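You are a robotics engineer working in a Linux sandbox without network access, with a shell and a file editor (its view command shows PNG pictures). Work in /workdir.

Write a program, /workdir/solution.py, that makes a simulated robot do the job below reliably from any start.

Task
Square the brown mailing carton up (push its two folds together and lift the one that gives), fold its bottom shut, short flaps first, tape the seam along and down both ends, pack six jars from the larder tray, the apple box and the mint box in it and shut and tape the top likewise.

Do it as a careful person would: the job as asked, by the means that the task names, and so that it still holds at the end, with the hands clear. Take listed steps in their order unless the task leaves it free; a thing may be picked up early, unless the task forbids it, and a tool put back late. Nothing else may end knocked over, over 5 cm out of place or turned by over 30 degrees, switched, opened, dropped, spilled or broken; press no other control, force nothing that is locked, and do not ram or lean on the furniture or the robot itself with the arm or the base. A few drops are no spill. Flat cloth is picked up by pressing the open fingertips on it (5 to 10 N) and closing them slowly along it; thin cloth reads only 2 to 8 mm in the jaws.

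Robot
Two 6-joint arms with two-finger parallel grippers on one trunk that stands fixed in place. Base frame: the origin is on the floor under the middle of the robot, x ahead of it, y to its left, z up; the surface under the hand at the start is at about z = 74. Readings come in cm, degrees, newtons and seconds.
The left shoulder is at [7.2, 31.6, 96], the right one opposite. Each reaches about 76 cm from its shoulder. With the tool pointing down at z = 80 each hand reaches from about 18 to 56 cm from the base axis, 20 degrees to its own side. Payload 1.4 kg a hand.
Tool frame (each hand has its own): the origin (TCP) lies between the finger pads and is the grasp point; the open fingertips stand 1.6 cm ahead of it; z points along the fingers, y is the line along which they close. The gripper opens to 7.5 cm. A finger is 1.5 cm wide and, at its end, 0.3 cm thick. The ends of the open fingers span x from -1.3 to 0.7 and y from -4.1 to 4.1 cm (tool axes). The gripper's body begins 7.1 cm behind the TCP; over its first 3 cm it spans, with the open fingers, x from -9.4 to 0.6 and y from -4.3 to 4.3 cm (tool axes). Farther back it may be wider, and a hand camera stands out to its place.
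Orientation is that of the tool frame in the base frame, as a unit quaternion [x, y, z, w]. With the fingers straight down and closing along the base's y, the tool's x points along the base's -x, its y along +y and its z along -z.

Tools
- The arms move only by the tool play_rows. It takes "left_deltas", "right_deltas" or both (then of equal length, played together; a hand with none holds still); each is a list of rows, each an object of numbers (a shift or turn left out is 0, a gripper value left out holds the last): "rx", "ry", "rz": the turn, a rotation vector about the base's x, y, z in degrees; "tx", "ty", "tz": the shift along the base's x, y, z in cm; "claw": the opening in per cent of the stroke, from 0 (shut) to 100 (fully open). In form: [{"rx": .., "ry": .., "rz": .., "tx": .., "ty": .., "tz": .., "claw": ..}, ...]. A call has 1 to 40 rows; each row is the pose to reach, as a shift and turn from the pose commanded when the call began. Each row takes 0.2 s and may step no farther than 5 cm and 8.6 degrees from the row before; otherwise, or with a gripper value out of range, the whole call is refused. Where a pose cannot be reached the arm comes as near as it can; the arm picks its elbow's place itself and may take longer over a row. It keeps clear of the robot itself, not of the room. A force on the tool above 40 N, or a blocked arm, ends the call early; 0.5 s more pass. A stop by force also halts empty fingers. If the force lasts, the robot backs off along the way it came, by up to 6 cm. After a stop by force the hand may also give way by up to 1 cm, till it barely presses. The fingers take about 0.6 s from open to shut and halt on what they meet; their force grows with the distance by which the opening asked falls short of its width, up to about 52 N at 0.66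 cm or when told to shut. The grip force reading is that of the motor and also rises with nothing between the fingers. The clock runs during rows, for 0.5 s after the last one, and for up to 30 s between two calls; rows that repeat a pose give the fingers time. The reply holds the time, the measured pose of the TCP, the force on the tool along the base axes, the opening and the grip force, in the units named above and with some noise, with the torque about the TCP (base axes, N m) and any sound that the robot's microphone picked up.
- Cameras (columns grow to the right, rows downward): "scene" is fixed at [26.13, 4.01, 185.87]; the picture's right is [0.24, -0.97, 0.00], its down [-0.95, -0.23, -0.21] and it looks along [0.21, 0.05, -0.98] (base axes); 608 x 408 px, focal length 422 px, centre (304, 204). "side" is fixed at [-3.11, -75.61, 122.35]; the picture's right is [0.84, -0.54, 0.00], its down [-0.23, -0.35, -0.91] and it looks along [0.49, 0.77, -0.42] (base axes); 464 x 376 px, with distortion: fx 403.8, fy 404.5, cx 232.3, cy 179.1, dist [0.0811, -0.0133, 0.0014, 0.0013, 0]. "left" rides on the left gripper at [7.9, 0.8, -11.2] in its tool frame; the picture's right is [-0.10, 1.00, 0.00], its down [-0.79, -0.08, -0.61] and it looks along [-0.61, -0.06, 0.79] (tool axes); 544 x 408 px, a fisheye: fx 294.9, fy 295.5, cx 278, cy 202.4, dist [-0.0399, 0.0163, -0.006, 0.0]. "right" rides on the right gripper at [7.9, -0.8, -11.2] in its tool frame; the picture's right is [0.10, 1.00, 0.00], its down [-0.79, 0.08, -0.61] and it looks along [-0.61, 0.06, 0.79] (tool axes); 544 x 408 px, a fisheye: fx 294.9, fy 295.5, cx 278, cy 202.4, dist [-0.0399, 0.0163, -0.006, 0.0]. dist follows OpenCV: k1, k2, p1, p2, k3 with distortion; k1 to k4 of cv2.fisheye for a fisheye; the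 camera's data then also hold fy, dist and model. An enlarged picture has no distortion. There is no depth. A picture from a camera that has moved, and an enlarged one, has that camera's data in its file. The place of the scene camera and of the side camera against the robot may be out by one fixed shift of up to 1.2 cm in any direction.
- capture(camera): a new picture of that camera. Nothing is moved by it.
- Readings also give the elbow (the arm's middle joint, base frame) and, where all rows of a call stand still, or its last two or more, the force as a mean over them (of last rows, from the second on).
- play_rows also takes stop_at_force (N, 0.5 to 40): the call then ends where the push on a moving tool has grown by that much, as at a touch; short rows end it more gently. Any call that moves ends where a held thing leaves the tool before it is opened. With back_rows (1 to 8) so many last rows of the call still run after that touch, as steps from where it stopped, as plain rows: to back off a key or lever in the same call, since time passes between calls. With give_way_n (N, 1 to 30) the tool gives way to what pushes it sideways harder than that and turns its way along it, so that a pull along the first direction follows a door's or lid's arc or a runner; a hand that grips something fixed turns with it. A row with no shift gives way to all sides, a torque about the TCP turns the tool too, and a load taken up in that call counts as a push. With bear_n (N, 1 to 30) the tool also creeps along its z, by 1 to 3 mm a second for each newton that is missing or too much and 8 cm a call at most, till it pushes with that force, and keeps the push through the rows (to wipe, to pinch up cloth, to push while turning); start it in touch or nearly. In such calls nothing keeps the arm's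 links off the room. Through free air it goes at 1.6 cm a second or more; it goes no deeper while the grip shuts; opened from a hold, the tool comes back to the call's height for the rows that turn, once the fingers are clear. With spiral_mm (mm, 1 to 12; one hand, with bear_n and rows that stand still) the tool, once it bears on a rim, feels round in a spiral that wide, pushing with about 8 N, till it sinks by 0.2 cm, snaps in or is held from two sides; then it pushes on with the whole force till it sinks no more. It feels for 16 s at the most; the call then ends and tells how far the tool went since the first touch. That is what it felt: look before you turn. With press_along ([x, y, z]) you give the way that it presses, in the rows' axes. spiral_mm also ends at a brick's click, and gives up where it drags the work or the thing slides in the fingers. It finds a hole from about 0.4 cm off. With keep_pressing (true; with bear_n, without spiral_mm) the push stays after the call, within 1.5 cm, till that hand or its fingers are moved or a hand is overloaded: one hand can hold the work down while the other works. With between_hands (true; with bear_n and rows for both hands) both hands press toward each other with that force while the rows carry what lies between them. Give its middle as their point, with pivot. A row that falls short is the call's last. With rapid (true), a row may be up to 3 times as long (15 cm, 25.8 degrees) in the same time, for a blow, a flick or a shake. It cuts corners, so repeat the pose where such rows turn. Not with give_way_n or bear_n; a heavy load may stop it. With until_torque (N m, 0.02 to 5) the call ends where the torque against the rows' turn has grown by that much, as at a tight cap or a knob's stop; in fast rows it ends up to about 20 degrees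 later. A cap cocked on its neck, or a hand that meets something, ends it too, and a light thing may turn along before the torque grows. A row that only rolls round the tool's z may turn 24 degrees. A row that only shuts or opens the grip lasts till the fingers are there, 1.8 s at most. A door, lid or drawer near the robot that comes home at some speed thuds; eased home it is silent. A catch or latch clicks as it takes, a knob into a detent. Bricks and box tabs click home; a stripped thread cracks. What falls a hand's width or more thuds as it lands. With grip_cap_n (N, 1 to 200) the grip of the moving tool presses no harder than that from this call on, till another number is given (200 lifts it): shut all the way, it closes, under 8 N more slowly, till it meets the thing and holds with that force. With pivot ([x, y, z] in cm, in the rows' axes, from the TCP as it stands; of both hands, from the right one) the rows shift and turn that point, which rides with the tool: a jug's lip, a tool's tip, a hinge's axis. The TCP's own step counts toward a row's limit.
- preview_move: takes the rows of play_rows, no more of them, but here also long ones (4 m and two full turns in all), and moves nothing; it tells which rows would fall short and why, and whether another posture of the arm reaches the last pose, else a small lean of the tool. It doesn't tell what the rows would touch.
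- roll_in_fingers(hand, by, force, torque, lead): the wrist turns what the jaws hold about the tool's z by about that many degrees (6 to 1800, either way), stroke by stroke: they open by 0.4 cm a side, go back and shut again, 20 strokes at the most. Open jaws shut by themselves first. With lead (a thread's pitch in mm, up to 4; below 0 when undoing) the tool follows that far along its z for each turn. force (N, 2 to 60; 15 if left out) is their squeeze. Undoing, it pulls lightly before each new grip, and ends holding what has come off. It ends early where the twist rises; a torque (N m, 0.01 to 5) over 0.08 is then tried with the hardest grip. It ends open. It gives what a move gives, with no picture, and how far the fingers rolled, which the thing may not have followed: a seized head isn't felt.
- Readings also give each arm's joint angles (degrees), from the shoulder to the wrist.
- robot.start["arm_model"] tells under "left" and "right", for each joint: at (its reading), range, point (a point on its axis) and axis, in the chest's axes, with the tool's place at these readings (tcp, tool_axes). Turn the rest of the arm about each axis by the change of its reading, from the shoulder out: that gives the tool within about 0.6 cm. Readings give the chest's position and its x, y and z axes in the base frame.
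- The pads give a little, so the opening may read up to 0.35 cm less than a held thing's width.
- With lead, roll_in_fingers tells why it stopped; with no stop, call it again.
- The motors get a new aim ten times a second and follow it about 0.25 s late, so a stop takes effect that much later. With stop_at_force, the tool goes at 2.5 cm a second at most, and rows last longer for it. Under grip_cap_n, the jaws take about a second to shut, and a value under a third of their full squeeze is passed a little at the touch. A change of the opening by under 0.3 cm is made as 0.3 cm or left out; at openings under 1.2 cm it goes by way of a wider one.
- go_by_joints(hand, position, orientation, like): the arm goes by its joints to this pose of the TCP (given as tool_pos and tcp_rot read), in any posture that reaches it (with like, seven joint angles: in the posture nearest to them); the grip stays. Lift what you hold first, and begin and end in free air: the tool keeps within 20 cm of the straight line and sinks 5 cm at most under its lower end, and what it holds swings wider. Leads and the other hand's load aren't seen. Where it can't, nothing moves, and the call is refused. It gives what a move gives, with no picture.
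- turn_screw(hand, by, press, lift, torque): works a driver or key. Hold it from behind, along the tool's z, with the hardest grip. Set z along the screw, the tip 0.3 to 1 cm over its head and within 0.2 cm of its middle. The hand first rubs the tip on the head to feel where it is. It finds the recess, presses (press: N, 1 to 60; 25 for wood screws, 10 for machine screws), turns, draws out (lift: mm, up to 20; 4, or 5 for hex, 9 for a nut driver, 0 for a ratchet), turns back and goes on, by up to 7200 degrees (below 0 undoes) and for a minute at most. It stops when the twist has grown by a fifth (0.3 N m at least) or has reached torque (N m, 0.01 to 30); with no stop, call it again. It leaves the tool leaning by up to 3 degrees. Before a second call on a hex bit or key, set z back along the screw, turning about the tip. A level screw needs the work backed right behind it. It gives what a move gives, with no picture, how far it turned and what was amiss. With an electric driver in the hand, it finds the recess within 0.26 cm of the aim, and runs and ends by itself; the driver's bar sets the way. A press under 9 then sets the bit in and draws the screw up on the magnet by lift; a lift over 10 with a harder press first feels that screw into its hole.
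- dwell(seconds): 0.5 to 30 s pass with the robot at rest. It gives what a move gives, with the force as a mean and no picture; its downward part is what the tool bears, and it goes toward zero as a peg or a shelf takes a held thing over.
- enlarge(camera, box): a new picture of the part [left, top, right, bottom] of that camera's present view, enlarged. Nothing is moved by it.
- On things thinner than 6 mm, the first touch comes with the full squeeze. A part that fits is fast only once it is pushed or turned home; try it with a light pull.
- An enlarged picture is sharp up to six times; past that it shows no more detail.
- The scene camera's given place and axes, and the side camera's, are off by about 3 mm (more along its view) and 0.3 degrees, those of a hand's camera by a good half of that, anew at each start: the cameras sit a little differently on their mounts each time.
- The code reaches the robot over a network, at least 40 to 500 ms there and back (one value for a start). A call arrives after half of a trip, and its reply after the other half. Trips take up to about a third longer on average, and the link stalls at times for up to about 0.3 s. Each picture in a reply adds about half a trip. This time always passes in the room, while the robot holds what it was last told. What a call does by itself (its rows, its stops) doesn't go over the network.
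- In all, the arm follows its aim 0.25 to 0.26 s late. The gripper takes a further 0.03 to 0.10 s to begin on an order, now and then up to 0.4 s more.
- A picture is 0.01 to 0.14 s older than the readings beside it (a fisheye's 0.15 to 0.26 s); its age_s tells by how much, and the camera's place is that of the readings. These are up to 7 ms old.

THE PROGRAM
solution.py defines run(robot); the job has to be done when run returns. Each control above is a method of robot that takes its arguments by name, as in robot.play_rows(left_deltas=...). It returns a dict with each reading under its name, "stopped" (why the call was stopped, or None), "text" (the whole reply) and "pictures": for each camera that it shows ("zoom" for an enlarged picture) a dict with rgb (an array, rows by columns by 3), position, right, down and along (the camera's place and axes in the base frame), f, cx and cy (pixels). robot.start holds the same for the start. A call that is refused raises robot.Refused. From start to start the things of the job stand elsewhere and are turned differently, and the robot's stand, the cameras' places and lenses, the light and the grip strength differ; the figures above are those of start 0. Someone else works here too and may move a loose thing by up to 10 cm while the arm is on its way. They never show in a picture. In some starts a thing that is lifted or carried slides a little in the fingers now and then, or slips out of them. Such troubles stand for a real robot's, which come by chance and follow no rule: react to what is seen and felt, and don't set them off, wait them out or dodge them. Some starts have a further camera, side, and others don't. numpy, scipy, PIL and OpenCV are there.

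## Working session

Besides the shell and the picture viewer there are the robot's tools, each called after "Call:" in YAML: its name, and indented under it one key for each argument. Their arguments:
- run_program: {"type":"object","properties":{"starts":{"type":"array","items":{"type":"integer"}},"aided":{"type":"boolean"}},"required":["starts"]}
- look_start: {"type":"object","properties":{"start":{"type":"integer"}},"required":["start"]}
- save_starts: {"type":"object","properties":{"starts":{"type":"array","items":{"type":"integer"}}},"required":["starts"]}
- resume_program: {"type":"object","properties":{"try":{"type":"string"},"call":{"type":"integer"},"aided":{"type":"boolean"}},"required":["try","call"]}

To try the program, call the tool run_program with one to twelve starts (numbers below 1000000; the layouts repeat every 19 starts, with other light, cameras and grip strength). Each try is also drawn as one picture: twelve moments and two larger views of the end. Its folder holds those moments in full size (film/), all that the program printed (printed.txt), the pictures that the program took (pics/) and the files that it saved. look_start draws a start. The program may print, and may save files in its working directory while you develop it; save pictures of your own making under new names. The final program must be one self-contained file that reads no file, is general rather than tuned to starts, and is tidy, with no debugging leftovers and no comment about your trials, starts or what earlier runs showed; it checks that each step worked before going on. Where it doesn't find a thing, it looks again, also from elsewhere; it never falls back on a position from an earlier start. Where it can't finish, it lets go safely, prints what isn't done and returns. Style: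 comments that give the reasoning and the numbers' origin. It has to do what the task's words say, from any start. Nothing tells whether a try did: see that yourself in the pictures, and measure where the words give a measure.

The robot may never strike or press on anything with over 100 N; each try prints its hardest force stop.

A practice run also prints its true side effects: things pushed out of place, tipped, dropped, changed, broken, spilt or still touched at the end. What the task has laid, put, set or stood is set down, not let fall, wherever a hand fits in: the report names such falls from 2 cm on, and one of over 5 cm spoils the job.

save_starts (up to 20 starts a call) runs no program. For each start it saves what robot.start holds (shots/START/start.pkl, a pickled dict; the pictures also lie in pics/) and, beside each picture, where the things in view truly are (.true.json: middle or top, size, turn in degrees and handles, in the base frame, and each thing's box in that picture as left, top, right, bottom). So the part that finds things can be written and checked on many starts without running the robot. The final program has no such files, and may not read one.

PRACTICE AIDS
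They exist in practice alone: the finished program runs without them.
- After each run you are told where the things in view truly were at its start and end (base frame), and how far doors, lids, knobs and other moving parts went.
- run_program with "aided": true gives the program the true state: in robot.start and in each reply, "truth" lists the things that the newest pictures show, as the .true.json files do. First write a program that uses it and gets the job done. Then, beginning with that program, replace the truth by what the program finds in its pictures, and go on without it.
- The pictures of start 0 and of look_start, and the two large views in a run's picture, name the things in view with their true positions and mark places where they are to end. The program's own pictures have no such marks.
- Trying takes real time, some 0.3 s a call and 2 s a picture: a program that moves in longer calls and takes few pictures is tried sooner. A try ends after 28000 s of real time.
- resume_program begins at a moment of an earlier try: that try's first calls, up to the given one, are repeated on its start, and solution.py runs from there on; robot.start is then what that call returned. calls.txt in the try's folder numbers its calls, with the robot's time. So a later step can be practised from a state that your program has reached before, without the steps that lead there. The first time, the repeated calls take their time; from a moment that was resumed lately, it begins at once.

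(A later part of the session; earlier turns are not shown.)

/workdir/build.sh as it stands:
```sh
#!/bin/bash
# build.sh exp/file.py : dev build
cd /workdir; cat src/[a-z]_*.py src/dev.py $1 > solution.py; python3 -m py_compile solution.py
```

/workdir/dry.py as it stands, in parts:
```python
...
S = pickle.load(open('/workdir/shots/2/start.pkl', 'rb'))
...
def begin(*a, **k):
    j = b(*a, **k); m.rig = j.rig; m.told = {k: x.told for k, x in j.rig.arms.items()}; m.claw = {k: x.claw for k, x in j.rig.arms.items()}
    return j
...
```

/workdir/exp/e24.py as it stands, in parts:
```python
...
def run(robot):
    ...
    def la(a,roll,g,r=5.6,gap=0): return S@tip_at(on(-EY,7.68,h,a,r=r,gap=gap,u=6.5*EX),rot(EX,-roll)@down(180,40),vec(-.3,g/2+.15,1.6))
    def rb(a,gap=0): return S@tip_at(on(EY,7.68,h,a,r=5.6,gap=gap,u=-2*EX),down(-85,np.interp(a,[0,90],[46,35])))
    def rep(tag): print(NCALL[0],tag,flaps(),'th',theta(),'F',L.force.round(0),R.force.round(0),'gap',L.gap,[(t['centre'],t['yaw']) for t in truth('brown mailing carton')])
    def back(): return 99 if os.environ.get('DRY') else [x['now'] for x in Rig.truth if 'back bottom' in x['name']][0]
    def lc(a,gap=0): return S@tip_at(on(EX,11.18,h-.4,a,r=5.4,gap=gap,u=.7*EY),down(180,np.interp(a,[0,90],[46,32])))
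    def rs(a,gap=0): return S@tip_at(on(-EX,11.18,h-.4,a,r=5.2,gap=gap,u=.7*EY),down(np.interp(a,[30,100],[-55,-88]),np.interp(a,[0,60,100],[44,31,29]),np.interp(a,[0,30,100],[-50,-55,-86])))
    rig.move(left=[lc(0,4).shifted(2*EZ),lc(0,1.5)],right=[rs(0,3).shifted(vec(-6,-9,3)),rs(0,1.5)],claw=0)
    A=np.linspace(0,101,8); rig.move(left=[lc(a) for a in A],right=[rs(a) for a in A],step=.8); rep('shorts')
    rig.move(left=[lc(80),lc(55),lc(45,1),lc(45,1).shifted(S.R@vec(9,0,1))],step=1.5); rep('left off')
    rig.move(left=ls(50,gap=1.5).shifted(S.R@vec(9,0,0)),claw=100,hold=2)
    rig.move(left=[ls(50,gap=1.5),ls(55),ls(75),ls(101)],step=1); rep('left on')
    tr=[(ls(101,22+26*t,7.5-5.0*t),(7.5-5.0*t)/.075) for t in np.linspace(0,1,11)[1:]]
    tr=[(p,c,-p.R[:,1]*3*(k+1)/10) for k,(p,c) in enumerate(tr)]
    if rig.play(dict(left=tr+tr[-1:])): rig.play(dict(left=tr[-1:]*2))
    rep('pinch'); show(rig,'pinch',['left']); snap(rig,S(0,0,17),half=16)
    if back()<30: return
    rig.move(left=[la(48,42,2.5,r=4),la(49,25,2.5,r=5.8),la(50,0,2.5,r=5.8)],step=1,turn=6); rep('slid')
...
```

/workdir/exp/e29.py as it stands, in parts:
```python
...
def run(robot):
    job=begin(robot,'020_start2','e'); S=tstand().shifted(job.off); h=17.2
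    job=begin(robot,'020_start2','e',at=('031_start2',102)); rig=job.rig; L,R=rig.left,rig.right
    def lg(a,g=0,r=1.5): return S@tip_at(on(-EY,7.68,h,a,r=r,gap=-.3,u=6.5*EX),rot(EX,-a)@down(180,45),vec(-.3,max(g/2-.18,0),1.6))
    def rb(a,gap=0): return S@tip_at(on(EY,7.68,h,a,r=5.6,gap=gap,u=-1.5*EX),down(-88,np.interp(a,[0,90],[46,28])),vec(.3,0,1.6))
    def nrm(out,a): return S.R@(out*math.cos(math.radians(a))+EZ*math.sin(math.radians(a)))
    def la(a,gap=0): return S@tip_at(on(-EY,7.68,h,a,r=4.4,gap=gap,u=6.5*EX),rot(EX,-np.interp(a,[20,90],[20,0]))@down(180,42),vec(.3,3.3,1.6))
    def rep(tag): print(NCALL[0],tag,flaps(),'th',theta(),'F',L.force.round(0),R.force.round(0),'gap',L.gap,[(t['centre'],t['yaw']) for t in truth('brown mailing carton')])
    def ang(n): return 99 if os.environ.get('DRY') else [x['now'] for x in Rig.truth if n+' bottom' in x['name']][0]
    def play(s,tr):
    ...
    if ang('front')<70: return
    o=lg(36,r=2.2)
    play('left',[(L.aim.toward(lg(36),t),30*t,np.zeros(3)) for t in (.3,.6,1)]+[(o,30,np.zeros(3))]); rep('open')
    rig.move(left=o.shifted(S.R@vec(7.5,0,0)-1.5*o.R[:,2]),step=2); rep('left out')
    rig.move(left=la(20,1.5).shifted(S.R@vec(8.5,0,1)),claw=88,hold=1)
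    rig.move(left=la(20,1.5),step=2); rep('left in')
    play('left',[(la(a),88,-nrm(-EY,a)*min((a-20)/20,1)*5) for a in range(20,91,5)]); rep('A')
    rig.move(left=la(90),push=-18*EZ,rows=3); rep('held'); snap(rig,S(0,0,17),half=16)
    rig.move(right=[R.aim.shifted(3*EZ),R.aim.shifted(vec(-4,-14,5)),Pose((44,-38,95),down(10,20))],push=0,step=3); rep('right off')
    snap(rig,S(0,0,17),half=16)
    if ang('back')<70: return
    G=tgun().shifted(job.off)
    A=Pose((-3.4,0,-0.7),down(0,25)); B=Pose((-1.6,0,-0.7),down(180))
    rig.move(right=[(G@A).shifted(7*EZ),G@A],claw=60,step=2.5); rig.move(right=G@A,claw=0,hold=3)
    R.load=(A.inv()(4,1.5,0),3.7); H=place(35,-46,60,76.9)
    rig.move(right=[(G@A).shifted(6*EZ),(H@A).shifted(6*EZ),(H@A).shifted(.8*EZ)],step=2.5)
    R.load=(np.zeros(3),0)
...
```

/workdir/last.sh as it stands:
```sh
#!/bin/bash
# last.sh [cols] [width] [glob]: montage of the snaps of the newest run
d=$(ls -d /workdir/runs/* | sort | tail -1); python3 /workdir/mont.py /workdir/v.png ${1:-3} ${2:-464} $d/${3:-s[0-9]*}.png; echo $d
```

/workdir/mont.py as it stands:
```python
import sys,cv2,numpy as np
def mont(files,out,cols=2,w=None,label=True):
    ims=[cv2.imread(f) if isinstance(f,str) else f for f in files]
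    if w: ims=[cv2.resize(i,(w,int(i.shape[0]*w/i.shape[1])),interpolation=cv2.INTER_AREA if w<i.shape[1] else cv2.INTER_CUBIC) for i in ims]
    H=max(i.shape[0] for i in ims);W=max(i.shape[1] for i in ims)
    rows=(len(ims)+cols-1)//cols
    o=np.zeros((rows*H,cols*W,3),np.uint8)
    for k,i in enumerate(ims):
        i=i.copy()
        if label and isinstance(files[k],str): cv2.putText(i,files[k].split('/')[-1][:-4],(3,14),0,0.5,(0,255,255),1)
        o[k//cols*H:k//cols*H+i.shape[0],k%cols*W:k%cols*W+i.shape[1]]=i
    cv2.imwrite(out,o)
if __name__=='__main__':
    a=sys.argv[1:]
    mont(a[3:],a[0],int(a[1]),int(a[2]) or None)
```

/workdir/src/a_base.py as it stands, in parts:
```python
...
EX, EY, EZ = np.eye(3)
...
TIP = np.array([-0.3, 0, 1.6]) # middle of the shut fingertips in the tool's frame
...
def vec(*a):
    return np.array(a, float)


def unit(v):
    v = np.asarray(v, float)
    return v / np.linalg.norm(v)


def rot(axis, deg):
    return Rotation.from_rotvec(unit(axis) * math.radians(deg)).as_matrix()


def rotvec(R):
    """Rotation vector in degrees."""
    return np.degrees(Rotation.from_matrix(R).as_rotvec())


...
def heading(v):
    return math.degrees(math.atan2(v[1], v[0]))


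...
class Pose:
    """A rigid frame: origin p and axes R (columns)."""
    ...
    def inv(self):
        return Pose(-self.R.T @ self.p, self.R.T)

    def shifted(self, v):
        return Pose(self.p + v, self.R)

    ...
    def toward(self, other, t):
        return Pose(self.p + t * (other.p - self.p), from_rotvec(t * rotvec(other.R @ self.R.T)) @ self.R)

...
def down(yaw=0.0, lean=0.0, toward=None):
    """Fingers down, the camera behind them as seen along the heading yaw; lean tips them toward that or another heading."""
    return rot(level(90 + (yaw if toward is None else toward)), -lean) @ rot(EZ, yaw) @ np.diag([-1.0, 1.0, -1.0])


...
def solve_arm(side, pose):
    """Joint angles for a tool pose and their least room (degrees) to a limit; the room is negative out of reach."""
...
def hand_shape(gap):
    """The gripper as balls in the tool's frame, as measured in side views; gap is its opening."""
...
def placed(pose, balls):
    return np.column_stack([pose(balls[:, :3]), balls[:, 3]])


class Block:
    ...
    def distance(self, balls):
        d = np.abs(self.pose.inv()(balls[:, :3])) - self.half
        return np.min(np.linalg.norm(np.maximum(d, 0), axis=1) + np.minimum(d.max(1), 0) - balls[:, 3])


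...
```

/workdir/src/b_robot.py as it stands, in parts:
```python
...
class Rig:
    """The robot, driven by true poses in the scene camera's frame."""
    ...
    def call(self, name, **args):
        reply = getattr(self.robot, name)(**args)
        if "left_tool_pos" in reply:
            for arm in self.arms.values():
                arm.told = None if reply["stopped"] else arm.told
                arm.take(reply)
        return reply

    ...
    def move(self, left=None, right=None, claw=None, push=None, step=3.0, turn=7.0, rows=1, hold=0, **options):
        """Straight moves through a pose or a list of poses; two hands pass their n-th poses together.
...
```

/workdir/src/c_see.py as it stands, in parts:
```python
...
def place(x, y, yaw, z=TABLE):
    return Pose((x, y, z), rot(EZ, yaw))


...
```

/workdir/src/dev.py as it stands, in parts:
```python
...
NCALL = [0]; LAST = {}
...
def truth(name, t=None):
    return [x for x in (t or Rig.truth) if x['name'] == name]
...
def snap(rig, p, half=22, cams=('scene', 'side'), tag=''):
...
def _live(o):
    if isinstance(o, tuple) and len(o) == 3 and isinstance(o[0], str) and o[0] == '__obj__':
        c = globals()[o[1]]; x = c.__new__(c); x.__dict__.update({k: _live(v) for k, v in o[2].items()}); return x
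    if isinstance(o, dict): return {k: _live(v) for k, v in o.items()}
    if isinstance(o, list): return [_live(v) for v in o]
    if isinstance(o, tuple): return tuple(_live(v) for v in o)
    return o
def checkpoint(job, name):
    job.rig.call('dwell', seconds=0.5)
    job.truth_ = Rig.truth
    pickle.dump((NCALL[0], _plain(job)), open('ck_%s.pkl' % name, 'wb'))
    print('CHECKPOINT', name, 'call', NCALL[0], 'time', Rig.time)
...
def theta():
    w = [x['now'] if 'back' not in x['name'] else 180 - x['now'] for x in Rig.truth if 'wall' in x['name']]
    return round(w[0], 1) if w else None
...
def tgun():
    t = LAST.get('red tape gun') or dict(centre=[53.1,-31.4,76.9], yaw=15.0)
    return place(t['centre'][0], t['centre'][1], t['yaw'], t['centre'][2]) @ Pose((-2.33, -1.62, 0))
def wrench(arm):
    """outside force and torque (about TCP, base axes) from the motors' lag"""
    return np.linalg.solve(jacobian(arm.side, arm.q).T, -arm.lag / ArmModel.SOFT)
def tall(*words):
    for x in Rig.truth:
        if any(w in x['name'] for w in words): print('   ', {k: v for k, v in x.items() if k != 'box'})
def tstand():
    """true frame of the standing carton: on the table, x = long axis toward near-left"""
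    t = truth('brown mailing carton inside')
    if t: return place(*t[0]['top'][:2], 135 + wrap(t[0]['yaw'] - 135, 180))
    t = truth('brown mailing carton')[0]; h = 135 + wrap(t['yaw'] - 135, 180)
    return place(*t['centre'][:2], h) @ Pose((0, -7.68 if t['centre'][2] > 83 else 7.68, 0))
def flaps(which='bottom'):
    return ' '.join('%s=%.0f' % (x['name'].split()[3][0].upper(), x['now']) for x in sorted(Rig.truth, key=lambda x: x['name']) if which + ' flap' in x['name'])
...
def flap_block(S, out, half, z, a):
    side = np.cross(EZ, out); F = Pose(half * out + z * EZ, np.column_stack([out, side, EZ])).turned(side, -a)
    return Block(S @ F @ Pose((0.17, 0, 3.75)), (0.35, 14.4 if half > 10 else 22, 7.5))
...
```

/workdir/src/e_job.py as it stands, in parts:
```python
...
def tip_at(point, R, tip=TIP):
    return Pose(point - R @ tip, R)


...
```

View /workdir/runs/034_start2/film.png

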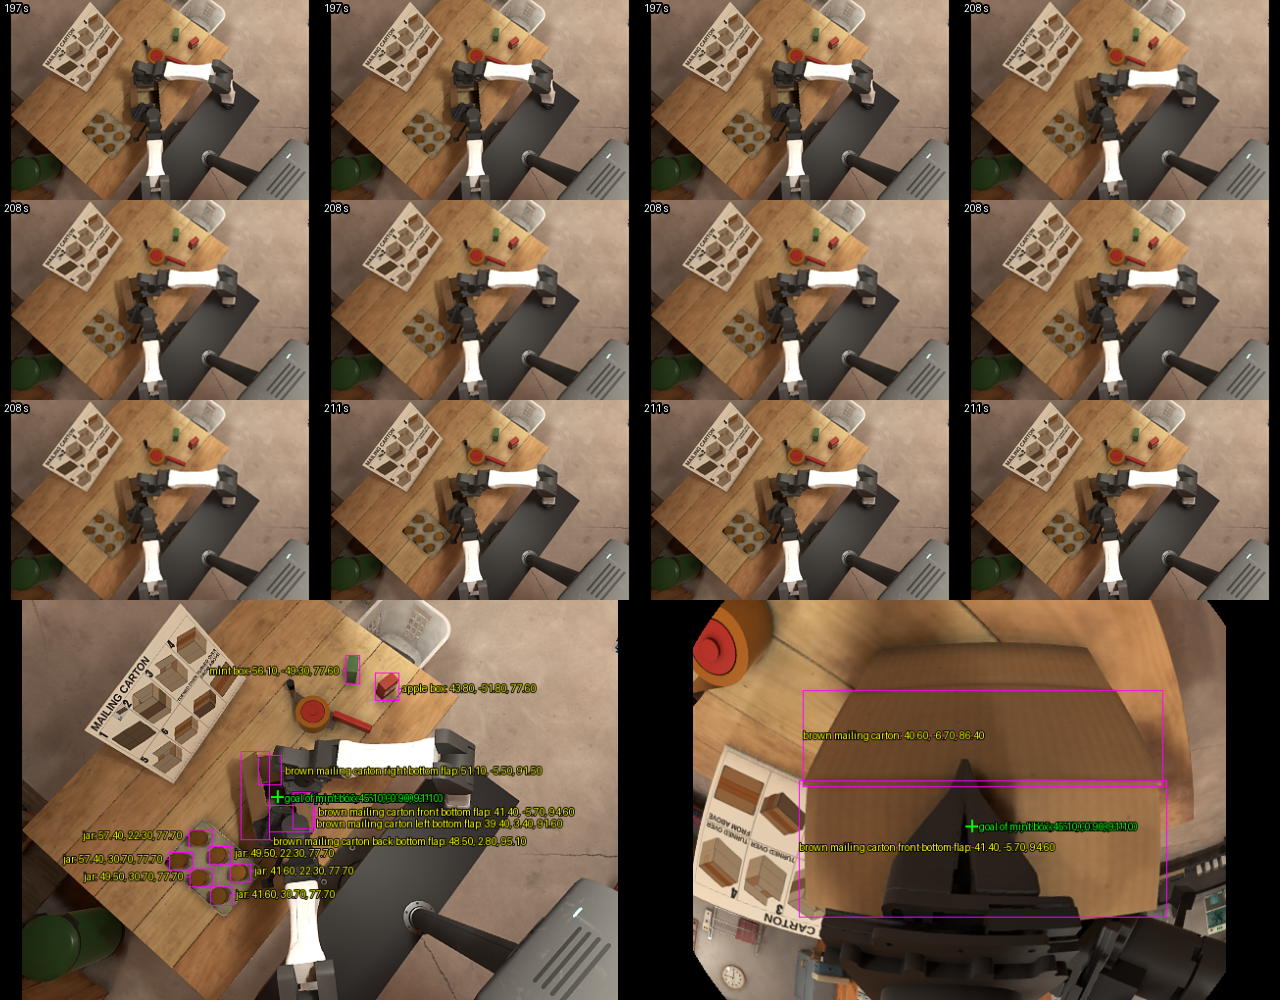

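```bash
cd /workdir
cat > k.py <<'E'
exec(open('off.py').read())
def on(out,half,z,a,r=6.0,gap=0.0,u=0):
    a=math.radians(a); n=out*math.cos(a)+EZ*math.sin(a); d=-out*math.sin(a)+EZ*math.cos(a)
    return half*out+z*EZ+r*d+(0.175+gap)*n+u
def cs(a): return math.cos(math.radians(a)),math.sin(math.radians(a))
def plan(h,lean,yi=-2.5,rs=4.3,short=98):
    P=on(EX,11.18,h-.4,short,r=rs,u=yi*EY); out=[]
    def hand(rho): return rot(EX,-rho)@down(180,lean)
    out.append(('in',0,tip_at(P,hand(10),vec(.3,-4,1.6)),7.5))
    for b in np.arange(0,61,10):
        rho=18+b*44/60; e=on(-EY,7.68,h,b,r=7.6); g=min(7.5,(e-P)@hand(rho)[:,1]-.25)
        out.append(('pinch',b,tip_at(P,hand(rho),vec(.3,-g/2-.25,1.6)),g))
    tip=out[-1][2](.3,g/2,1.6); r=math.hypot(tip[1]+7.68,tip[2]-h)
    for b,rho,g in ((62,40,3.9),(66,22,4.8),(76,6,5),(90,-12,5),(90,-12,0)):
        out.append(('down',b,tip_at(on(-EY,7.68,h,b,r=r,u=tip[0]*EX),hand(rho),vec(.3,g/2,1.6)),g))
    return out,r
S0=Pose()
for lean in (45,52):
  pl,r=plan(17.2,lean); print('lean',lean,'r',r)
  for tag,b,p,g in pl:
    sh=hand_shape(g); hb=placed(p,sh); body=hb[sh[:,2]<-7]; inner=hb[(sh[:,1]<0)&(sh[:,2]>-7)]
    A=flap_block(S0,-EY,7.68,17.2,b); B=flap_block(S0,EY,7.68,17.2,0)
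    rooms=[]
    for h,c in ((17.2,(43.4,-3.3)),(17.2,(43,10)),(10.3,(43.4,-3.3)),(10.3,(43,10)),(10.3,(47,-7))):
        rooms.append(solve_arm('left',place(*c,132)@p.shifted((h-17.2)*EZ))[1])
    print(tag,b,'g %.1f'%g,'palm-A %.1f inner-A %.1f hand-B %.1f'%(A.distance(body),A.distance(inner),B.distance(hb)),np.round(rooms))
for y0,lean in ((.7,29),(1.5,29),(2,27)):
    p=tip_at(on(-EX,11.18,16.8,98,r=5.2,u=y0*EY),down(-88,lean),vec(.3,0,1.6)); hb=placed(p,hand_shape(0))
    print(y0,lean,'B',flap_block(S0,EY,7.68,17.2,0).distance(hb).round(1),[flap_block(S0,-EY,7.68,17.2,b).distance(hb).round(1) for b in (30,40,50,60,70,80)])
E
python3 k.py | sed 's/np.float64//g'
```

```text
lean 45 r 4.2093584420812835
in 0 g 7.5 palm-A 0.8 inner-A 5.0 hand-B 6.4 [57. 46. 49. 37. 62.]
pinch 0 g 7.4 palm-A 1.3 inner-A 5.0 hand-B 5.0 [55. 42. 47. 33. 60.]
pinch 10 g 7.0 palm-A 1.7 inner-A 5.0 hand-B 3.5 [53. 38. 45. 28. 59.]
pinch 20 g 6.4 palm-A 2.1 inner-A 4.9 hand-B 2.1 [51. 33. 44. 25. 57.]
pinch 30 g 5.7 palm-A 2.6 inner-A 4.6 hand-B 0.9 [49. 29. 42. 21. 56.]
pinch 40 g 5.0 palm-A 3.0 inner-A 4.2 hand-B -0.7 [47. 25. 41. 18. 54.]
pinch 50 g 4.2 palm-A 3.3 inner-A 3.7 hand-B -0.9 [44. 21. 40. 15. 48.]
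pinch 60 g 3.4 palm-A 3.6 inner-A 3.0 hand-B -1.7 [41. 17. 40. 14. 42.]
down 62 g 3.9 palm-A 3.8 inner-A 2.5 hand-B -0.7 [49. 27. 43. 19. 56.]
down 66 g 4.8 palm-A 4.4 inner-A 2.4 hand-B 1.4 [54. 36. 46. 26. 59.]
down 76 g 5.0 palm-A 5.5 inner-A 1.9 hand-B 3.2 [57. 43. 48. 33. 61.]
down 90 g 5.0 palm-A 6.2 inner-A 1.8 hand-B 5.1 [60. 51. 51. 42. 64.]
down 90 g 0.0 palm-A 5.7 inner-A -0.2 hand-B 8.7 [61. 52. 53. 46. 66.]
lean 52 r 4.2093584420812835
in 0 g 7.5 palm-A 1.1 inner-A 5.0 hand-B 6.4 [49. 39. 42. 31. 55.]
pinch 0 g 7.4 palm-A 1.6 inner-A 5.0 hand-B 5.0 [47. 35. 40. 27. 53.]
pinch 10 g 7.0 palm-A 2.0 inner-A 5.0 hand-B 3.5 [45. 31. 38. 23. 51.]
pinch 20 g 6.4 palm-A 2.3 inner-A 4.9 hand-B 2.1 [43. 27. 37. 19. 50.]
pinch 30 g 5.7 palm-A 2.7 inner-A 4.6 hand-B 0.9 [41. 23. 35. 16. 48.]
pinch 40 g 5.0 palm-A 3.0 inner-A 4.2 hand-B -0.6 [39. 19. 34. 13. 47.]
pinch 50 g 4.2 palm-A 3.3 inner-A 3.7 hand-B -0.9 [37. 15. 34. 11. 43.]
pinch 60 g 3.4 palm-A 3.5 inner-A 3.0 hand-B -1.2 [36. 12. 28.  5. 35.]
down 62 g 3.9 palm-A 3.6 inner-A 2.5 hand-B -0.7 [41. 21. 36. 14. 49.]
down 66 g 4.8 palm-A 4.2 inner-A 2.4 hand-B 1.4 [45. 29. 38. 20. 51.]
down 76 g 5.0 palm-A 5.1 inner-A 1.8 hand-B 3.2 [48. 36. 40. 26. 53.]
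down 90 g 5.0 palm-A 5.7 inner-A 1.8 hand-B 5.1 [51. 43. 43. 34. 56.]
down 90 g 0.0 palm-A 5.3 inner-A -0.2 hand-B 8.7 [52. 47. 45. 38. 58.]
0.7 29 B 1.8 [(1.4), (0.7), (0.2), (0.2), (0.1), (-0.1)]
1.5 29 B 1.0 [(2.2), (1.3), (0.9), (0.8), (0.6), (0.6)]
2 27 B 0.9 [(2.3), (1.5), (1.2), (1.0), (0.9), (1.0)]
```

```bash
cd /workdir && cat > exp/flaps.py <<'E'
def on(out,half,z,a,r=6.0,gap=0.0,u=0):
    a=math.radians(a); n=out*math.cos(a)+EZ*math.sin(a); d=-out*math.sin(a)+EZ*math.cos(a)
    return half*out+z*EZ+r*d+(0.175+gap)*n+u
def rep(rig,tag,which='bottom'):
    L,R=rig.left,rig.right
    print(NCALL[0],tag,flaps(which),'th',theta(),'F',L.force.round(0),R.force.round(0),'gap',L.gap,[(t['centre'],t['yaw']) for t in truth('brown mailing carton')])
def ang(n,which='bottom'): return 99 if os.environ.get('DRY') else ([x['now'] for x in Rig.truth if n+' '+which in x['name']] or [99])[0]
def close_flaps(rig,S,h,first=0):
    L,R=rig.left,rig.right; END=vec(.3,0,1.6)
    def play(s,tr):
        if rig.play({s:tr+tr[-1:]}): rig.play({s:tr[-1:]*2})
    def lc(a,gap=0): return S@tip_at(on(EX,11.18,h-.4,a,r=5.4,gap=gap,u=1.5*EY),down(180,np.interp(a,[0,90],[46,32])),END)
    def rs(a,gap=0): return S@tip_at(on(-EX,11.18,h-.4,a,r=5.2,gap=gap,u=1.5*EY),down(np.interp(a,[30,100],[-55,-88]),np.interp(a,[0,60,100],[44,31,28]),np.interp(a,[0,30,100],[-50,-55,-86])),END)
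    def hand(rho): return rot(EX,-rho)@down(180,48)
    def near(a,gap=0): return on(EX,11.18,h-.4,a,r=4.4,gap=gap,u=-2.3*EY)
    def ls(P,rho=6,g=7.5): return S@tip_at(P,hand(rho),vec(.3,-g/2-.25,1.6))
    if first<=0:
        rig.move(left=[lc(0,4).shifted(2*EZ),lc(0,1.5)],right=[rs(0,3).shifted(vec(-6,-9,3)),rs(0,1.5)],claw=0)
        A=np.linspace(0,103,8); rig.move(left=[lc(a) for a in A],right=[rs(a) for a in A],push=-1.5*EZ,step=.8); rep(rig,'shorts')
        rig.move(left=[lc(80),lc(55),lc(45,1),lc(45,1).shifted(S.R@vec(9,0,1))],push=0,step=1.5); rep(rig,'left off')
    if first<=1:
        rig.move(left=ls(near(50,1.5)).shifted(S.R@vec(8,0,0)),claw=100,hold=2)
        rig.move(left=[ls(near(50,1.5)),ls(near(55))],step=1.5); rig.move(left=[ls(near(75)),ls(near(97))],push=-3.5*EZ,step=.6); rep(rig,'left on')
    P=near(97)
    e=on(-EY,7.68,h,44,r=0); r=(P-e)@unit(on(-EY,7.68,h,44,r=1)-e); x=P[0]
    if first<=2:
        tr=[]
        for b in np.arange(-8,61,4):
            if b<=44: rho=np.interp(b,[-8,0,44],[6,16,44]); e=on(-EY,7.68,h,max(b,0),r=7.6)
            else: e=on(-EY,7.68,h,b,r=r); rho=math.degrees(math.atan2(e[2]-P[2],P[1]-e[1]))
            g=7.5 if b<0 else min(7.5,(e-P)@hand(rho)[:,1]-.25)
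            tr.append((ls(P,rho,g),g/.075,-EZ*np.interp(b,[0,60],[3.5,7.5])))
        play('left',tr); rep(rig,'pinch')
    def la(b,rho,g): return S@tip_at(on(-EY,7.68,h,b,r=r,u=x*EX),hand(rho),vec(.3,g/2,1.6))
    def way(keys,n=4):
        k=np.array(keys,float); out=[]
        for t in np.arange(1,n*(len(k)-1)+1)/n:
            b,rho,g,f=[np.interp(t,np.arange(len(k)),c) for c in k.T]; out.append((la(b,rho,g),g/.075,-f*EZ))
        return out
    if first<=3:
        g0=L.claw*.075
        play('left',way([(60,44,g0,7.5),(66,22,4.8,6),(78,5,5,7)])); rep(rig,'pivot')
        rig.move(right=[S@tip_at(vec(-6,2.2,h+2),down(-86,28)),S@tip_at(vec(-6,2.2,h+9),down(-88,36))],push=0,step=2.5)
        L.contact=vec(.3,1.2,1.6)
        play('left',way([(78,5,5,7),(90,-12,5,12),(90,-14,1.5,15)])); rep(rig,'A')
    if ang('back')<70: return False
    def rb(a,gap=0): return S@tip_at(on(EY,7.68,h,a,r=6,gap=gap,u=-2*EX),down(-88,np.interp(a,[0,90],[46,28])),END)
    def nrm(a): return S.R@(EY*math.cos(math.radians(a))+EZ*math.sin(math.radians(a)))
    if first<=4:
        rig.move(right=[S@tip_at(vec(-3,10,h+9),down(-88,46)),rb(0,1.2)],step=2.5)
        play('right',[(rb(a),0,-nrm(a)*(1+a/30)) for a in range(0,91,6)]); rep(rig,'B')
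        rig.move(right=rb(90),push=-8*EZ,rows=3)
    if ang('front')<70: return False
    L.contact=END
    play('left',way([(90,-14,1.5,15),(90,-8,7.5,13),(90,0,7.5,20)])); rep(rig,'both')
    rig.move(right=[R.aim.shifted(3*EZ),R.aim.shifted(vec(-4,-14,5)),Pose((44,-38,95),down(10,20))],push=0,step=3); rep(rig,'right off')
    return True
E
cat > exp/e30_.py <<'E'
def run(robot):
    job=begin(robot,'020_start2','e'); S=tstand().shifted(job.off); h=17.2; rig=job.rig; L,R=rig.left,rig.right
    ok=close_flaps(rig,S,h); snap(rig,S(0,0,17),half=16)
    if not ok: return
    G=tgun().shifted(job.off)
    A=Pose((-3.4,0,-0.7),down(0,25)); B=Pose((-1.6,0,-0.7),down(180))
    rig.move(right=[(G@A).shifted(7*EZ),G@A],claw=60,step=2.5); rig.move(right=G@A,claw=0,hold=3)
    R.load=(A.inv()(4,1.5,0),3.7); H=place(35,-46,60,76.9)
    rig.move(right=[(G@A).shifted(6*EZ),(H@A).shifted(6*EZ),(H@A).shifted(.8*EZ)],step=2.5)
    R.load=(np.zeros(3),0)
    rig.move(right=H@A,step=.5); rig.move(right=H@A,claw=60,hold=2)
    mid=Pose(H.p+vec(0,0,12),down(-25))
    rig.move(right=[(H@A).shifted(8*EZ),mid,(H@B).shifted(8*EZ),H@B],step=2.5,turn=8); rig.move(right=H@B,claw=0,hold=3)
    R.load=(B.inv()(4,1.5,0),3.7)
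    rig.move(right=(H@B).shifted(14*EZ),step=2.5)
    C=S.shifted(17.38*EZ)
    def gun(u,z,psi):
        gx=-EZ*math.cos(math.radians(psi))-EX*math.sin(math.radians(psi)); gy=-EX*math.cos(math.radians(psi))+EZ*math.sin(math.radians(psi))
        return C@Pose((u,0,z),np.column_stack([gx,gy,np.cross(gx,gy)]))@Pose((-16.45,3.4,0))@B
    rig.move(right=[Pose((42,-40,102),(H@B).toward(gun(-17,0,-15),.3).R),gun(-19,-2,-15)]); rep(rig,'gun'); tall('gun','tape')
    snap(rig,S(-8,0,20),half=22,cams=('scene','side','right'))
    checkpoint(job,'g')
E
cat exp/flaps.py exp/e30_.py > exp/e30.py; ./build.sh exp/e30.py && python3 dry.py
```

```text
dry time 67
```

Call:
resume_program:
  try: "020_start2"
  call: 93
  aided: true

```text
start 2: the program ran to its end; ended at 206 s after 12 calls; force stops 0; side effects: pc carton left bottom is still touched; pc carton back bottom is still touched; picture: runs/035_start2/film.png
truly, at the start (base frame, cm): brown mailing carton middle [42.4, 0.3, 74.2], turned -110.0 degrees; jar middle [57.4, 30.7, 77.7], turned -90.0 degrees; brown mailing carton inside top [38.4, 1.7, 81.8], turned -110.0 degrees; jar middle [57.4, 22.3, 77.7], turned -81.0 degrees; jar middle [49.5, 30.7, 77.7], turned -81.0 degrees; jar middle [49.5, 22.3, 77.7], turned -99.0 degrees; jar middle [41.6, 30.7, 77.7], turned -99.0 degrees; jar middle [41.6, 22.3, 77.7], turned -90.0 degrees; apple box middle [43.8, -51.8, 77.6], turned -102.0 degrees; mint box middle [56.1, -49.3, 77.6], turned -58.0 degrees; brown mailing carton back bottom flap middle [29.1, -10.8, 75.1], turned to 0.0 degrees (shut 90.0, open 0.0); brown mailing carton back wall middle [37.1, -13.8, 75.1], turned to 178.0 degrees (shut 90.0, open 0.0); brown mailing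 carton right bottom flap middle [28.2, -14.2, 74.4], turned to -0.0 degrees (shut 90.0, open 0.0); brown mailing carton right wall middle [35.9, -17.1, 74.4], turned to 2.0 degrees (shut 90.0, open 0.0); brown mailing carton back top flap middle [45.2, -16.8, 75.1], turned to 0.0 degrees (shut 90.0, open 0.0); brown mailing carton right top flap middle [43.6, -19.9, 74.4], turned to -0.0 degrees (shut 90.0, open 0.0)
truly, at the end (base frame, cm): brown mailing carton middle [36.0, -10.8, 86.5], turned -39.0 degrees; jar middle [57.4, 30.7, 77.7], turned -90.0 degrees; brown mailing carton inside top [40.9, -4.9, 90.7], turned -39.0 degrees; jar middle [57.4, 22.3, 77.7], turned -81.0 degrees; jar middle [49.5, 30.7, 77.7], turned -81.0 degrees; jar middle [49.5, 22.3, 77.7], turned -99.0 degrees; jar middle [41.6, 30.7, 77.7], turned -99.0 degrees; jar middle [41.6, 22.3, 77.7], turned -90.0 degrees; apple box middle [43.8, -51.8, 77.6], turned -102.0 degrees; mint box middle [56.1, -49.3, 77.6], turned -58.0 degrees; brown mailing carton left bottom flap middle [35.3, -0.4, 90.4], turned to 97.9 degrees (shut 90.0, open 0.0); brown mailing carton right bottom flap middle [47.1, -9.8, 92.6], turned to 63.2 degrees (shut 90.0, open 0.0); brown mailing carton back bottom flap middle [46.4, 1.2, 95.0], turned to -6.8 degrees (shut 90.0, open 0.0); brown mailing carton left wall middle [32.4, 2.1, 86.5], turned to 88.2 degrees (shut 90.0, open 0.0); brown mailing carton back wall middle [46.1, 0.8, 86.4], turned to 91.8 degrees (shut 90.0, open 0.0); brown mailing carton front bottom flap middle [36.0, -10.7, 95.2], turned to 0.5 degrees (shut 90.0, open 0.0)
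truly, parts that move: brown mailing carton back bottom flap turns from 90 (shut) to 0 (open) degrees: 0 at the start, -6.8 to 33.3 on the way, -6.8 at the end; brown mailing carton back wall turns from 90 (shut) to 0 (open) degrees: 178 at the start, 90.7 to 178 on the way, 91.8 at the end; brown mailing carton right bottom flap turns from 90 (shut) to 0 (open) degrees: -0 at the start, -0 to 106.8 on the way, 63.2 at the end; brown mailing carton right wall turns from 90 (shut) to 0 (open) degrees: 2 at the start, 2 to 89.9 on the way, 87.4 at the end; brown mailing carton back top flap turns from 90 (shut) to 0 (open) degrees: 0 at the start, 0 to 0 on the way, 0 at the end; brown mailing carton right top flap turns from 90 (shut) to 0 (open) degrees: -0 at the start, -0 to -0 on the way, -0 at the end; brown mailing carton front bottom flap turns from 90 (shut) to 0 (open) degrees: 0.6 at the start, 0.5 to 0.6 on the way, 0.5 at the end; brown mailing carton front top flap turns from 90 (shut) to 0 (open) degrees: 1.3 at the start, 1.3 to 1.3 on the way, 1.3 at the end
95 shorts B=-1 F=1 L=102 R=104 th 89.3 F [-1.  2.  4.] [ 0. -2.  5.] gap 0.0 [([37.6, -8.1, 86.4], -48.0)]
96 left off B=-1 F=1 L=52 R=104 th 89.3 F [ 1. -1.  0.] [ 1. -1.  5.] gap 0.0 [([37.6, -8.1, 86.4], -48.0)]
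99 left on B=-1 F=1 L=98 R=104 th 89.3 F [-0. -1.  5.] [-0. -1.  5.] gap 7.51 [([37.6, -8.1, 86.4], -48.0)]
100 pinch B=33 F=1 L=102 R=107 th 87.4 F [-0.  3.  8.] [-0. -1.  3.] gap 3.26 [([36.5, -9.5, 86.4], -43.0)]
101 pivot B=9 F=1 L=99 R=105 th 87.4 F [-3.  1.  6.] [-0. -1.  3.] gap 5.07 [([36.6, -10.5, 86.4], -37.0)]
103 A B=-7 F=0 L=98 R=63 th 88.2 F [-4.  4. 21.] [1. 0. 1.] gap 1.67 [([36.0, -10.8, 86.5], -39.0)]
[105] T : C [36.0, -10.8, 86.5] yaw -39 tilt 90; backB=-7; backW=92; frontB=0; leftB=98; leftW=88; rightB=63
```

```bash
cd /workdir && cat > st.py <<'E'
import sys
exec(open('off.py').read())
run=sys.argv[1]; lo,hi=int(sys.argv[2]),int(sys.argv[3])
off=_live(pickle.load(open('runs/020_start2/ck_e.pkl','rb'))[1]).off
f=open(f'runs/{run}/states.pkl','rb'); S0=None
while True:
    try: n,arms,Rig.truth=pickle.load(f)
    except EOFError: break
    if not lo<=n<=hi: continue
    arms=_live(arms); S=tstand().shifted(off); S0=S0 or S
    print(n,flaps(),'carton',(S0.inv()@S).p[:2],'%.0f'%heading((S0.inv()@S).R[:,0]))
    for s,a in arms.items():
        w=wrench(a)
        tips=[S.inv()(a.at(.3,k*a.gap/2,1.6)).round(1) for k in ((-1,1) if a.gap>.5 else (0,))]
        print('   ',s[0],'tips',*tips,'err',(S0.R.T@(a.at(TIP)-a.aim(TIP))).round(1),'rot',(S0.R.T@rotvec(a.at.R@a.aim.R.T)).round(1),'F',(S0.R.T@w[:3]).round(1),'push',(S0.R.T@a.push).round(1))
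E
python3 st.py 035_start2 95 101; python3 st.py 031_start2 99 102; ./last.sh 2 560
```

```text
95 B=-1 F=1 L=102 R=104 carton [0. 0.] -0
    l tips [ 6.   1.6 15.8] err [ 0.4 -0.   0. ] rot [-0.1 -0.9  0.2] F [-1.   0.2  5.5] push [ 0.   0.  -1.5]
    r tips [-7.3  1.1 16.2] err [-0.9 -0.5  0.4] rot [-1.1  2.  -0.3] F [ -6.7 -11.4   7.3] push [ 0.   0.  -1.5]
96 B=-1 F=1 L=52 R=104 carton [0. 0.] -0
    l tips [16.9  1.7 22.4] err [-0.  0. -0.] rot [-0.2 -0.2  0.2] F [-7.3  5.4  3. ] push [0. 0. 0.]
    r tips [-7.1  1.1 16.2] err [-0.8 -0.5  0.4] rot [-1.1  1.8 -0.1] F [ -6.  -12.    7.6] push [ 0.   0.  -1.5]
97 B=-1 F=1 L=52 R=104 carton [0. 0.] -0
    l tips [16.8 -2.6 20.9] [ 16.8 -10.   21.7] err [ 0.2 -0.2 -0. ] rot [ 0.1 -0.2  0.3] F [ 6.5 -5.8  0.8] push [0. 0. 0.]
    r tips [-7.1  1.1 16.2] err [-0.7 -0.5  0.4] rot [-1.1  1.6 -0.1] F [ -5.6 -10.2   6.9] push [ 0.   0.  -1.5]
98 B=-1 F=1 L=52 R=104 carton [0. 0.] -0
    l tips [ 7.6 -2.4 19.4] [ 7.6 -9.8 20.2] err [ 0.2  0.  -0.1] rot [-0.1 -0.3 -0.1] F [ 9.   3.1 -1.4] push [0. 0. 0.]
    r tips [-7.1  1.1 16.2] err [-0.7 -0.5  0.4] rot [-1.   1.5 -0. ] F [ -7.3 -14.    7.9] push [ 0.   0.  -1.5]
99 B=-1 F=1 L=98 R=104 carton [0. 0.] -0
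    l tips [ 6.8 -2.3 16.3] [ 6.8 -9.8 17. ] err [ 0.3  0.1 -0.2] rot [ 0.7 -0.5  0.4] F [ 5.7 -0.1  3. ] push [ 0.   0.  -3.5]
    r tips [-7.1  1.1 16.2] err [-0.7 -0.5  0.4] rot [-1.   1.5 -0. ] F [ -6.3 -12.7   7.3] push [ 0.   0.  -1.5]
100 B=33 F=1 L=102 R=107 carton [0.48 1.72] 5
    l tips [ 6.3 -5.2 16.3] [ 6.1 -7.6 18.5] err [ 0.7 -0.5 -0.4] rot [-0.6 -1.4  1.8] F [ 0.3 -0.2  6.4] push [ 0.   0.  -7.5]
    r tips [-7.1  0.7 15.9] err [-0.3  0.2  0.1] rot [0.6 0.6 0. ] F [ -5.5 -10.9   7.1] push [ 0.   0.  -1.5]
101 B=9 F=1 L=99 R=105 carton [0.36 2.5 ] 11
    l tips [ 7.2 -3.1 16.3] [ 6.2 -8.  16.7] err [ 1.5  0.3 -1.3] rot [ 0.8 -3.8 -0.1] F [10.3  1.8  3.5] push [ 0.  0. -7.]
    r tips [-7.   0.3 16. ] err [-0.2 -0.1  0.2] rot [-0.1  0.2  0.2] F [ -5.9 -14.2   7.7] push [ 0.   0.  -1.5]
99 B=-1 F=1 L=113 R=100 carton [0. 0.] -0
    l tips [ 7.4 -5.  15.5] [  7.3 -11.8  18.6] err [ 0.5  0.2 -0.4] rot [ 0.6 -1.2  0. ] F [7.5 0.5 4.5] push [ 0.   0.  -4.5]
    r tips [-7.   0.4 16.5] err [-0.8 -1.   0.7] rot [-2.1  2.1 -0.1] F [ -4.6 -10.1   6.3] push [0. 0. 0.]
100 B=-1 F=1 L=111 R=100 carton [0. 0.] -0
    l tips [ 7.1 -5.1 15.5] [  7.1 -11.9  18.6] err [ 0.3  0.1 -0.4] rot [ 0.7 -0.5  0.2] F [7.5 0.1 1.4] push [-1.5 -0.7 -4.9]
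    r tips [-7.   0.4 16.5] err [-0.8 -0.9  0.7] rot [-2.2  2.   0.1] F [-4.5 -9.1  5.8] push [0. 0. 0.]
101 B=35 L=101 R=102 carton [0.17 0.79] 1
    l tips [ 6.3 -6.1 16.3] [ 6.3 -8.  18.3] err [-0.2  0.1  0.2] rot [1.1 1.5 0.2] F [12.  -3.6  9.2] push [-1.5  1.  -6.7]
    r tips [-7.   0.3 16.3] err [-0.6 -0.4  0.5] rot [-0.9  1.4  0.1] F [ -5.3 -10.9   6.7] push [0. 0. 0.]
102 B=43 L=87 R=104 carton [0.18 0.65] 1
    l tips [ 6.4 -7.4 17.7] err [-0.   0.1 -0.2] rot [1.5 0.9 0.4] F [ 3.6 -2.3 -0.8] push [0. 0. 0.]
    r tips [-6.9  0.2 16.3] err [-0.6 -0.6  0.5] rot [-1.4  1.2  0.3] F [-5.5 -9.9  6.4] push [0. 0. 0.]
/workdir/runs/035_start2
```

```bash
cd /workdir
cat > exp/flaps.py <<'E'
def on(out,half,z,a,r=6.0,gap=0.0,u=0):
    a=math.radians(a); n=out*math.cos(a)+EZ*math.sin(a); d=-out*math.sin(a)+EZ*math.cos(a)
    return half*out+z*EZ+r*d+(0.175+gap)*n+u
def rep(rig,tag,which='bottom'):
    L,R=rig.left,rig.right
    print(NCALL[0],tag,flaps(which),'th',theta(),'F',L.force.round(0),R.force.round(0),'gap',L.gap,[(t['centre'],t['yaw']) for t in truth('brown mailing carton')])
def ang(n,which='bottom'): return 99 if os.environ.get('DRY') else ([x['now'] for x in Rig.truth if n+' '+which in x['name']] or [99])[0]
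def close_flaps(rig,S,h,first=0):
    L,R=rig.left,rig.right; END=vec(.3,0,1.6)
    def play(**tr):
        if rig.play({s:t+t[-1:] for s,t in tr.items()}): rig.play({s:t[-1:]*2 for s,t in tr.items()})
    def lc(a,gap=0): return S@tip_at(on(EX,11.18,h-.4,a,r=5.4,gap=gap,u=1.5*EY),down(180,np.interp(a,[0,90],[46,32])),END)
    def rs(a,gap=0): return S@tip_at(on(-EX,11.18,h-.4,a,r=5.2,gap=gap,u=1.5*EY),down(np.interp(a,[30,100],[-55,-88]),np.interp(a,[0,60,100],[44,31,28]),np.interp(a,[0,30,100],[-50,-55,-86])),END)
    def hand(rho): return rot(EX,-rho)@down(180,45)
    def la(b,rho,g,r,x=6.5,gap=0): return S@tip_at(on(-EY,7.68,h,b,r=r,gap=gap,u=x*EX),hand(rho),vec(.3,g/2,1.6))
    def way(keys,n=4):
        k=np.array(keys,float); out=[]
        for t in np.arange(1,n*(len(k)-1)+1)/n:
            b,rho,g,r,x,gap,f=[np.interp(t,np.arange(len(k)),c) for c in k.T]; out.append((la(b,rho,g,r,x,gap),g/.075,-f*EZ))
        return out
    def lg(a): return la(a,a,0,1.1,6.9,-.175)
    def rb(a,gap=0): return S@tip_at(on(EY,7.68,h,a,r=6.3,gap=gap,u=-1.5*EX),down(-88,np.interp(a,[0,90],[44,28])),END)
    def nrm(a): return S.R@(EY*math.cos(math.radians(a))+EZ*math.sin(math.radians(a)))
    if first<=3:
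        rig.move(right=[S@tip_at(vec(-6,2.2,h+2),down(-86,28)),S@tip_at(vec(-6,2.2,h+9),down(-88,36))],push=0,step=2.5)
        rig.move(left=[lg(57),lg(68)],step=1,turn=4); rep(rig,'68')
        rig.move(right=[S@tip_at(vec(-3,10,h+9),down(-88,44)),rb(0,1.2)],step=1.5); rig.call('dwell',seconds=3)
        rig.move(left=[lg(55),lg(40)],step=1,turn=4); rep(rig,'40')
        play(left=way([(40,40,0,1.1,6.9,-.175,0),(38,34,3,1.6,6.9,.6,0),(38,26,4.6,4.4,5.5,.6,0)])); rep(rig,'up')
        L.contact=vec(.3,1.5,1.6)
        play(left=way([(38,26,4.6,4.4,5.5,.6,0),(42,26,4.6,4.4,5.5,0,1),(66,18,4.8,4.4,5.5,0,6),(80,2,5,4.4,5.5,0,7),(90,-12,5,4.4,5.5,0,12),(90,-14,1.5,4.4,5.5,0,18)])); rep(rig,'A')
    if ang('back')<70: return False
    if first<=4:
        A=np.arange(-4,91,5); F=[nrm(a)*np.clip((a+4)/15,0,1)*4 for a in A]
        play(right=[(rb(a),0,-f) for a,f in zip(A,F)],left=[(L.aim,L.claw,-18*EZ+.6*f*(1,1,0)) for f in F]); rep(rig,'B')
        rig.move(right=rb(90),push=-8*EZ,rows=3)
    if ang('front')<70: return False
    L.contact=END
    play(left=way([(90,-14,1.5,4.4,5.5,0,16),(90,-8,7,4.4,5.5,0,13),(90,0,7,4.4,5.5,0,22)])); rep(rig,'both')
    rig.move(right=[R.aim.shifted(3*EZ),R.aim.shifted(vec(-4,-14,5)),Pose((44,-38,95),down(10,20))],push=0,step=3); rep(rig,'right off')
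    return True
E
sed -i "s/job=begin(robot,'020_start2','e'); S=tstand().shifted(job.off); h=17.2; rig=job.rig/job=begin(robot,'020_start2','e'); S=tstand().shifted(job.off); h=17.2; job=begin(robot,'020_start2','e',at=('031_start2',102)); rig=job.rig/" exp/e30_.py
cat exp/flaps.py exp/e30_.py > exp/e31.py; ./build.sh exp/e31.py && python3 dry.py
```

```text
dry time 57
```

Call:
resume_program:
  try: "031_start2"
  call: 102
  aided: true

```text
start 2: the program ran to its end; ended at 223 s after 9 calls; force stops 0; side effects: pc carton left bottom is still touched; pc carton front bottom is still touched; pc carton back bottom is still touched; picture: runs/036_start2/film.png
truly, at the start (base frame, cm): brown mailing carton middle [42.4, 0.3, 74.2], turned -110.0 degrees; jar middle [57.4, 30.7, 77.7], turned -90.0 degrees; brown mailing carton inside top [38.4, 1.7, 81.8], turned -110.0 degrees; jar middle [57.4, 22.3, 77.7], turned -81.0 degrees; jar middle [49.5, 30.7, 77.7], turned -81.0 degrees; jar middle [49.5, 22.3, 77.7], turned -99.0 degrees; jar middle [41.6, 30.7, 77.7], turned -99.0 degrees; jar middle [41.6, 22.3, 77.7], turned -90.0 degrees; apple box middle [43.8, -51.8, 77.6], turned -102.0 degrees; mint box middle [56.1, -49.3, 77.6], turned -58.0 degrees; brown mailing carton back bottom flap middle [29.1, -10.8, 75.1], turned to 0.0 degrees (shut 90.0, open 0.0); brown mailing carton back wall middle [37.1, -13.8, 75.1], turned to 178.0 degrees (shut 90.0, open 0.0); brown mailing carton right bottom flap middle [28.2, -14.2, 74.4], turned to -0.0 degrees (shut 90.0, open 0.0); brown mailing carton right wall middle [35.9, -17.1, 74.4], turned to 2.0 degrees (shut 90.0, open 0.0); brown mailing carton back top flap middle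 [45.2, -16.8, 75.1], turned to 0.0 degrees (shut 90.0, open 0.0); brown mailing carton right top flap middle [43.6, -19.9, 74.4], turned to -0.0 degrees (shut 90.0, open 0.0)
truly, at the end (base frame, cm): brown mailing carton middle [38.8, -11.3, 86.4], turned -31.0 degrees; jar middle [57.4, 30.7, 77.7], turned -90.0 degrees; brown mailing carton inside top [42.7, -4.8, 90.6], turned -31.0 degrees; jar middle [57.4, 22.3, 77.7], turned -81.0 degrees; jar middle [49.5, 30.7, 77.7], turned -81.0 degrees; jar middle [49.5, 22.3, 77.7], turned -99.0 degrees; jar middle [41.6, 30.7, 77.7], turned -99.0 degrees; jar middle [41.6, 22.3, 77.7], turned -90.0 degrees; apple box middle [43.8, -51.8, 77.6], turned -102.0 degrees; mint box middle [56.1, -49.3, 77.6], turned -58.0 degrees; brown mailing carton front bottom flap middle [38.9, -11.0, 95.0], turned to 5.1 degrees (shut 90.0, open 0.0); brown mailing carton left bottom flap middle [36.5, -1.0, 89.8], turned to 105.0 degrees (shut 90.0, open 0.0); brown mailing carton back bottom flap middle [47.0, 1.5, 95.0], turned to 2.7 degrees (shut 90.0, open 0.0); brown mailing carton left wall middle [33.3, 0.9, 86.4], turned to 88.5 degrees (shut 90.0, open 0.0); brown mailing carton back wall middle [47.1, 1.6, 86.4], turned to 91.5 degrees (shut 90.0, open 0.0); brown mailing carton right bottom flap middle [49.7, -8.9, 92.7], turned to 60.5 degrees (shut 90.0, open 0.0)
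truly, parts that move: brown mailing carton back bottom flap turns from 90 (shut) to 0 (open) degrees: 0 at the start, 0 to 62.6 on the way, 2.7 at the end; brown mailing carton back wall turns from 90 (shut) to 0 (open) degrees: 178 at the start, 91 to 178 on the way, 91.5 at the end; brown mailing carton right bottom flap turns from 90 (shut) to 0 (open) degrees: -0 at the start, -0 to 103.9 on the way, 60.5 at the end; brown mailing carton right wall turns from 90 (shut) to 0 (open) degrees: 2 at the start, 2 to 88.4 on the way, 88.4 at the end; brown mailing carton back top flap turns from 90 (shut) to 0 (open) degrees: 0 at the start, 0 to 0 on the way, 0 at the end; brown mailing carton right top flap turns from 90 (shut) to 0 (open) degrees: -0 at the start, -0 to -0 on the way, -0 at the end; brown mailing carton left bottom flap turns from 90 (shut) to 0 (open) degrees: 87 at the start, 81.7 to 105 on the way, 105 at the end; brown mailing carton left wall turns from 90 (shut) to 0 (open) degrees: 88.4 at the start, 88.4 to 89 on the way, 88.5 at the end
104 68 B=62 F=1 L=90 R=88 th 88.7 F [-1.  1.  3.] [-1.  0. -1.] gap 0.34 [([37.4, -8.6, 86.4], -48.0)]
107 40 B=37 F=1 L=86 R=87 th 88.6 F [ 1. -1. -2.] [-0. -1.  0.] gap 0.31 [([37.4, -8.4, 86.5], -47.0)]
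108 up B=26 F=1 L=82 R=85 th 89.0 F [-2.  1. -1.] [ 0.  0. -0.] gap 4.62 [([39.8, -10.4, 86.4], -33.0)]
109 A B=4 F=4 L=102 R=61 th 88.9 F [ 1.  4. 22.] [-1. -2. -0.] gap 3.5 [([39.1, -11.4, 86.4], -30.0)]
[111] T : C [38.9, -11.3, 86.4] yaw -31 tilt 90; backB=3; backW=91; frontB=5; leftB=104; leftW=89; rightB=61
```

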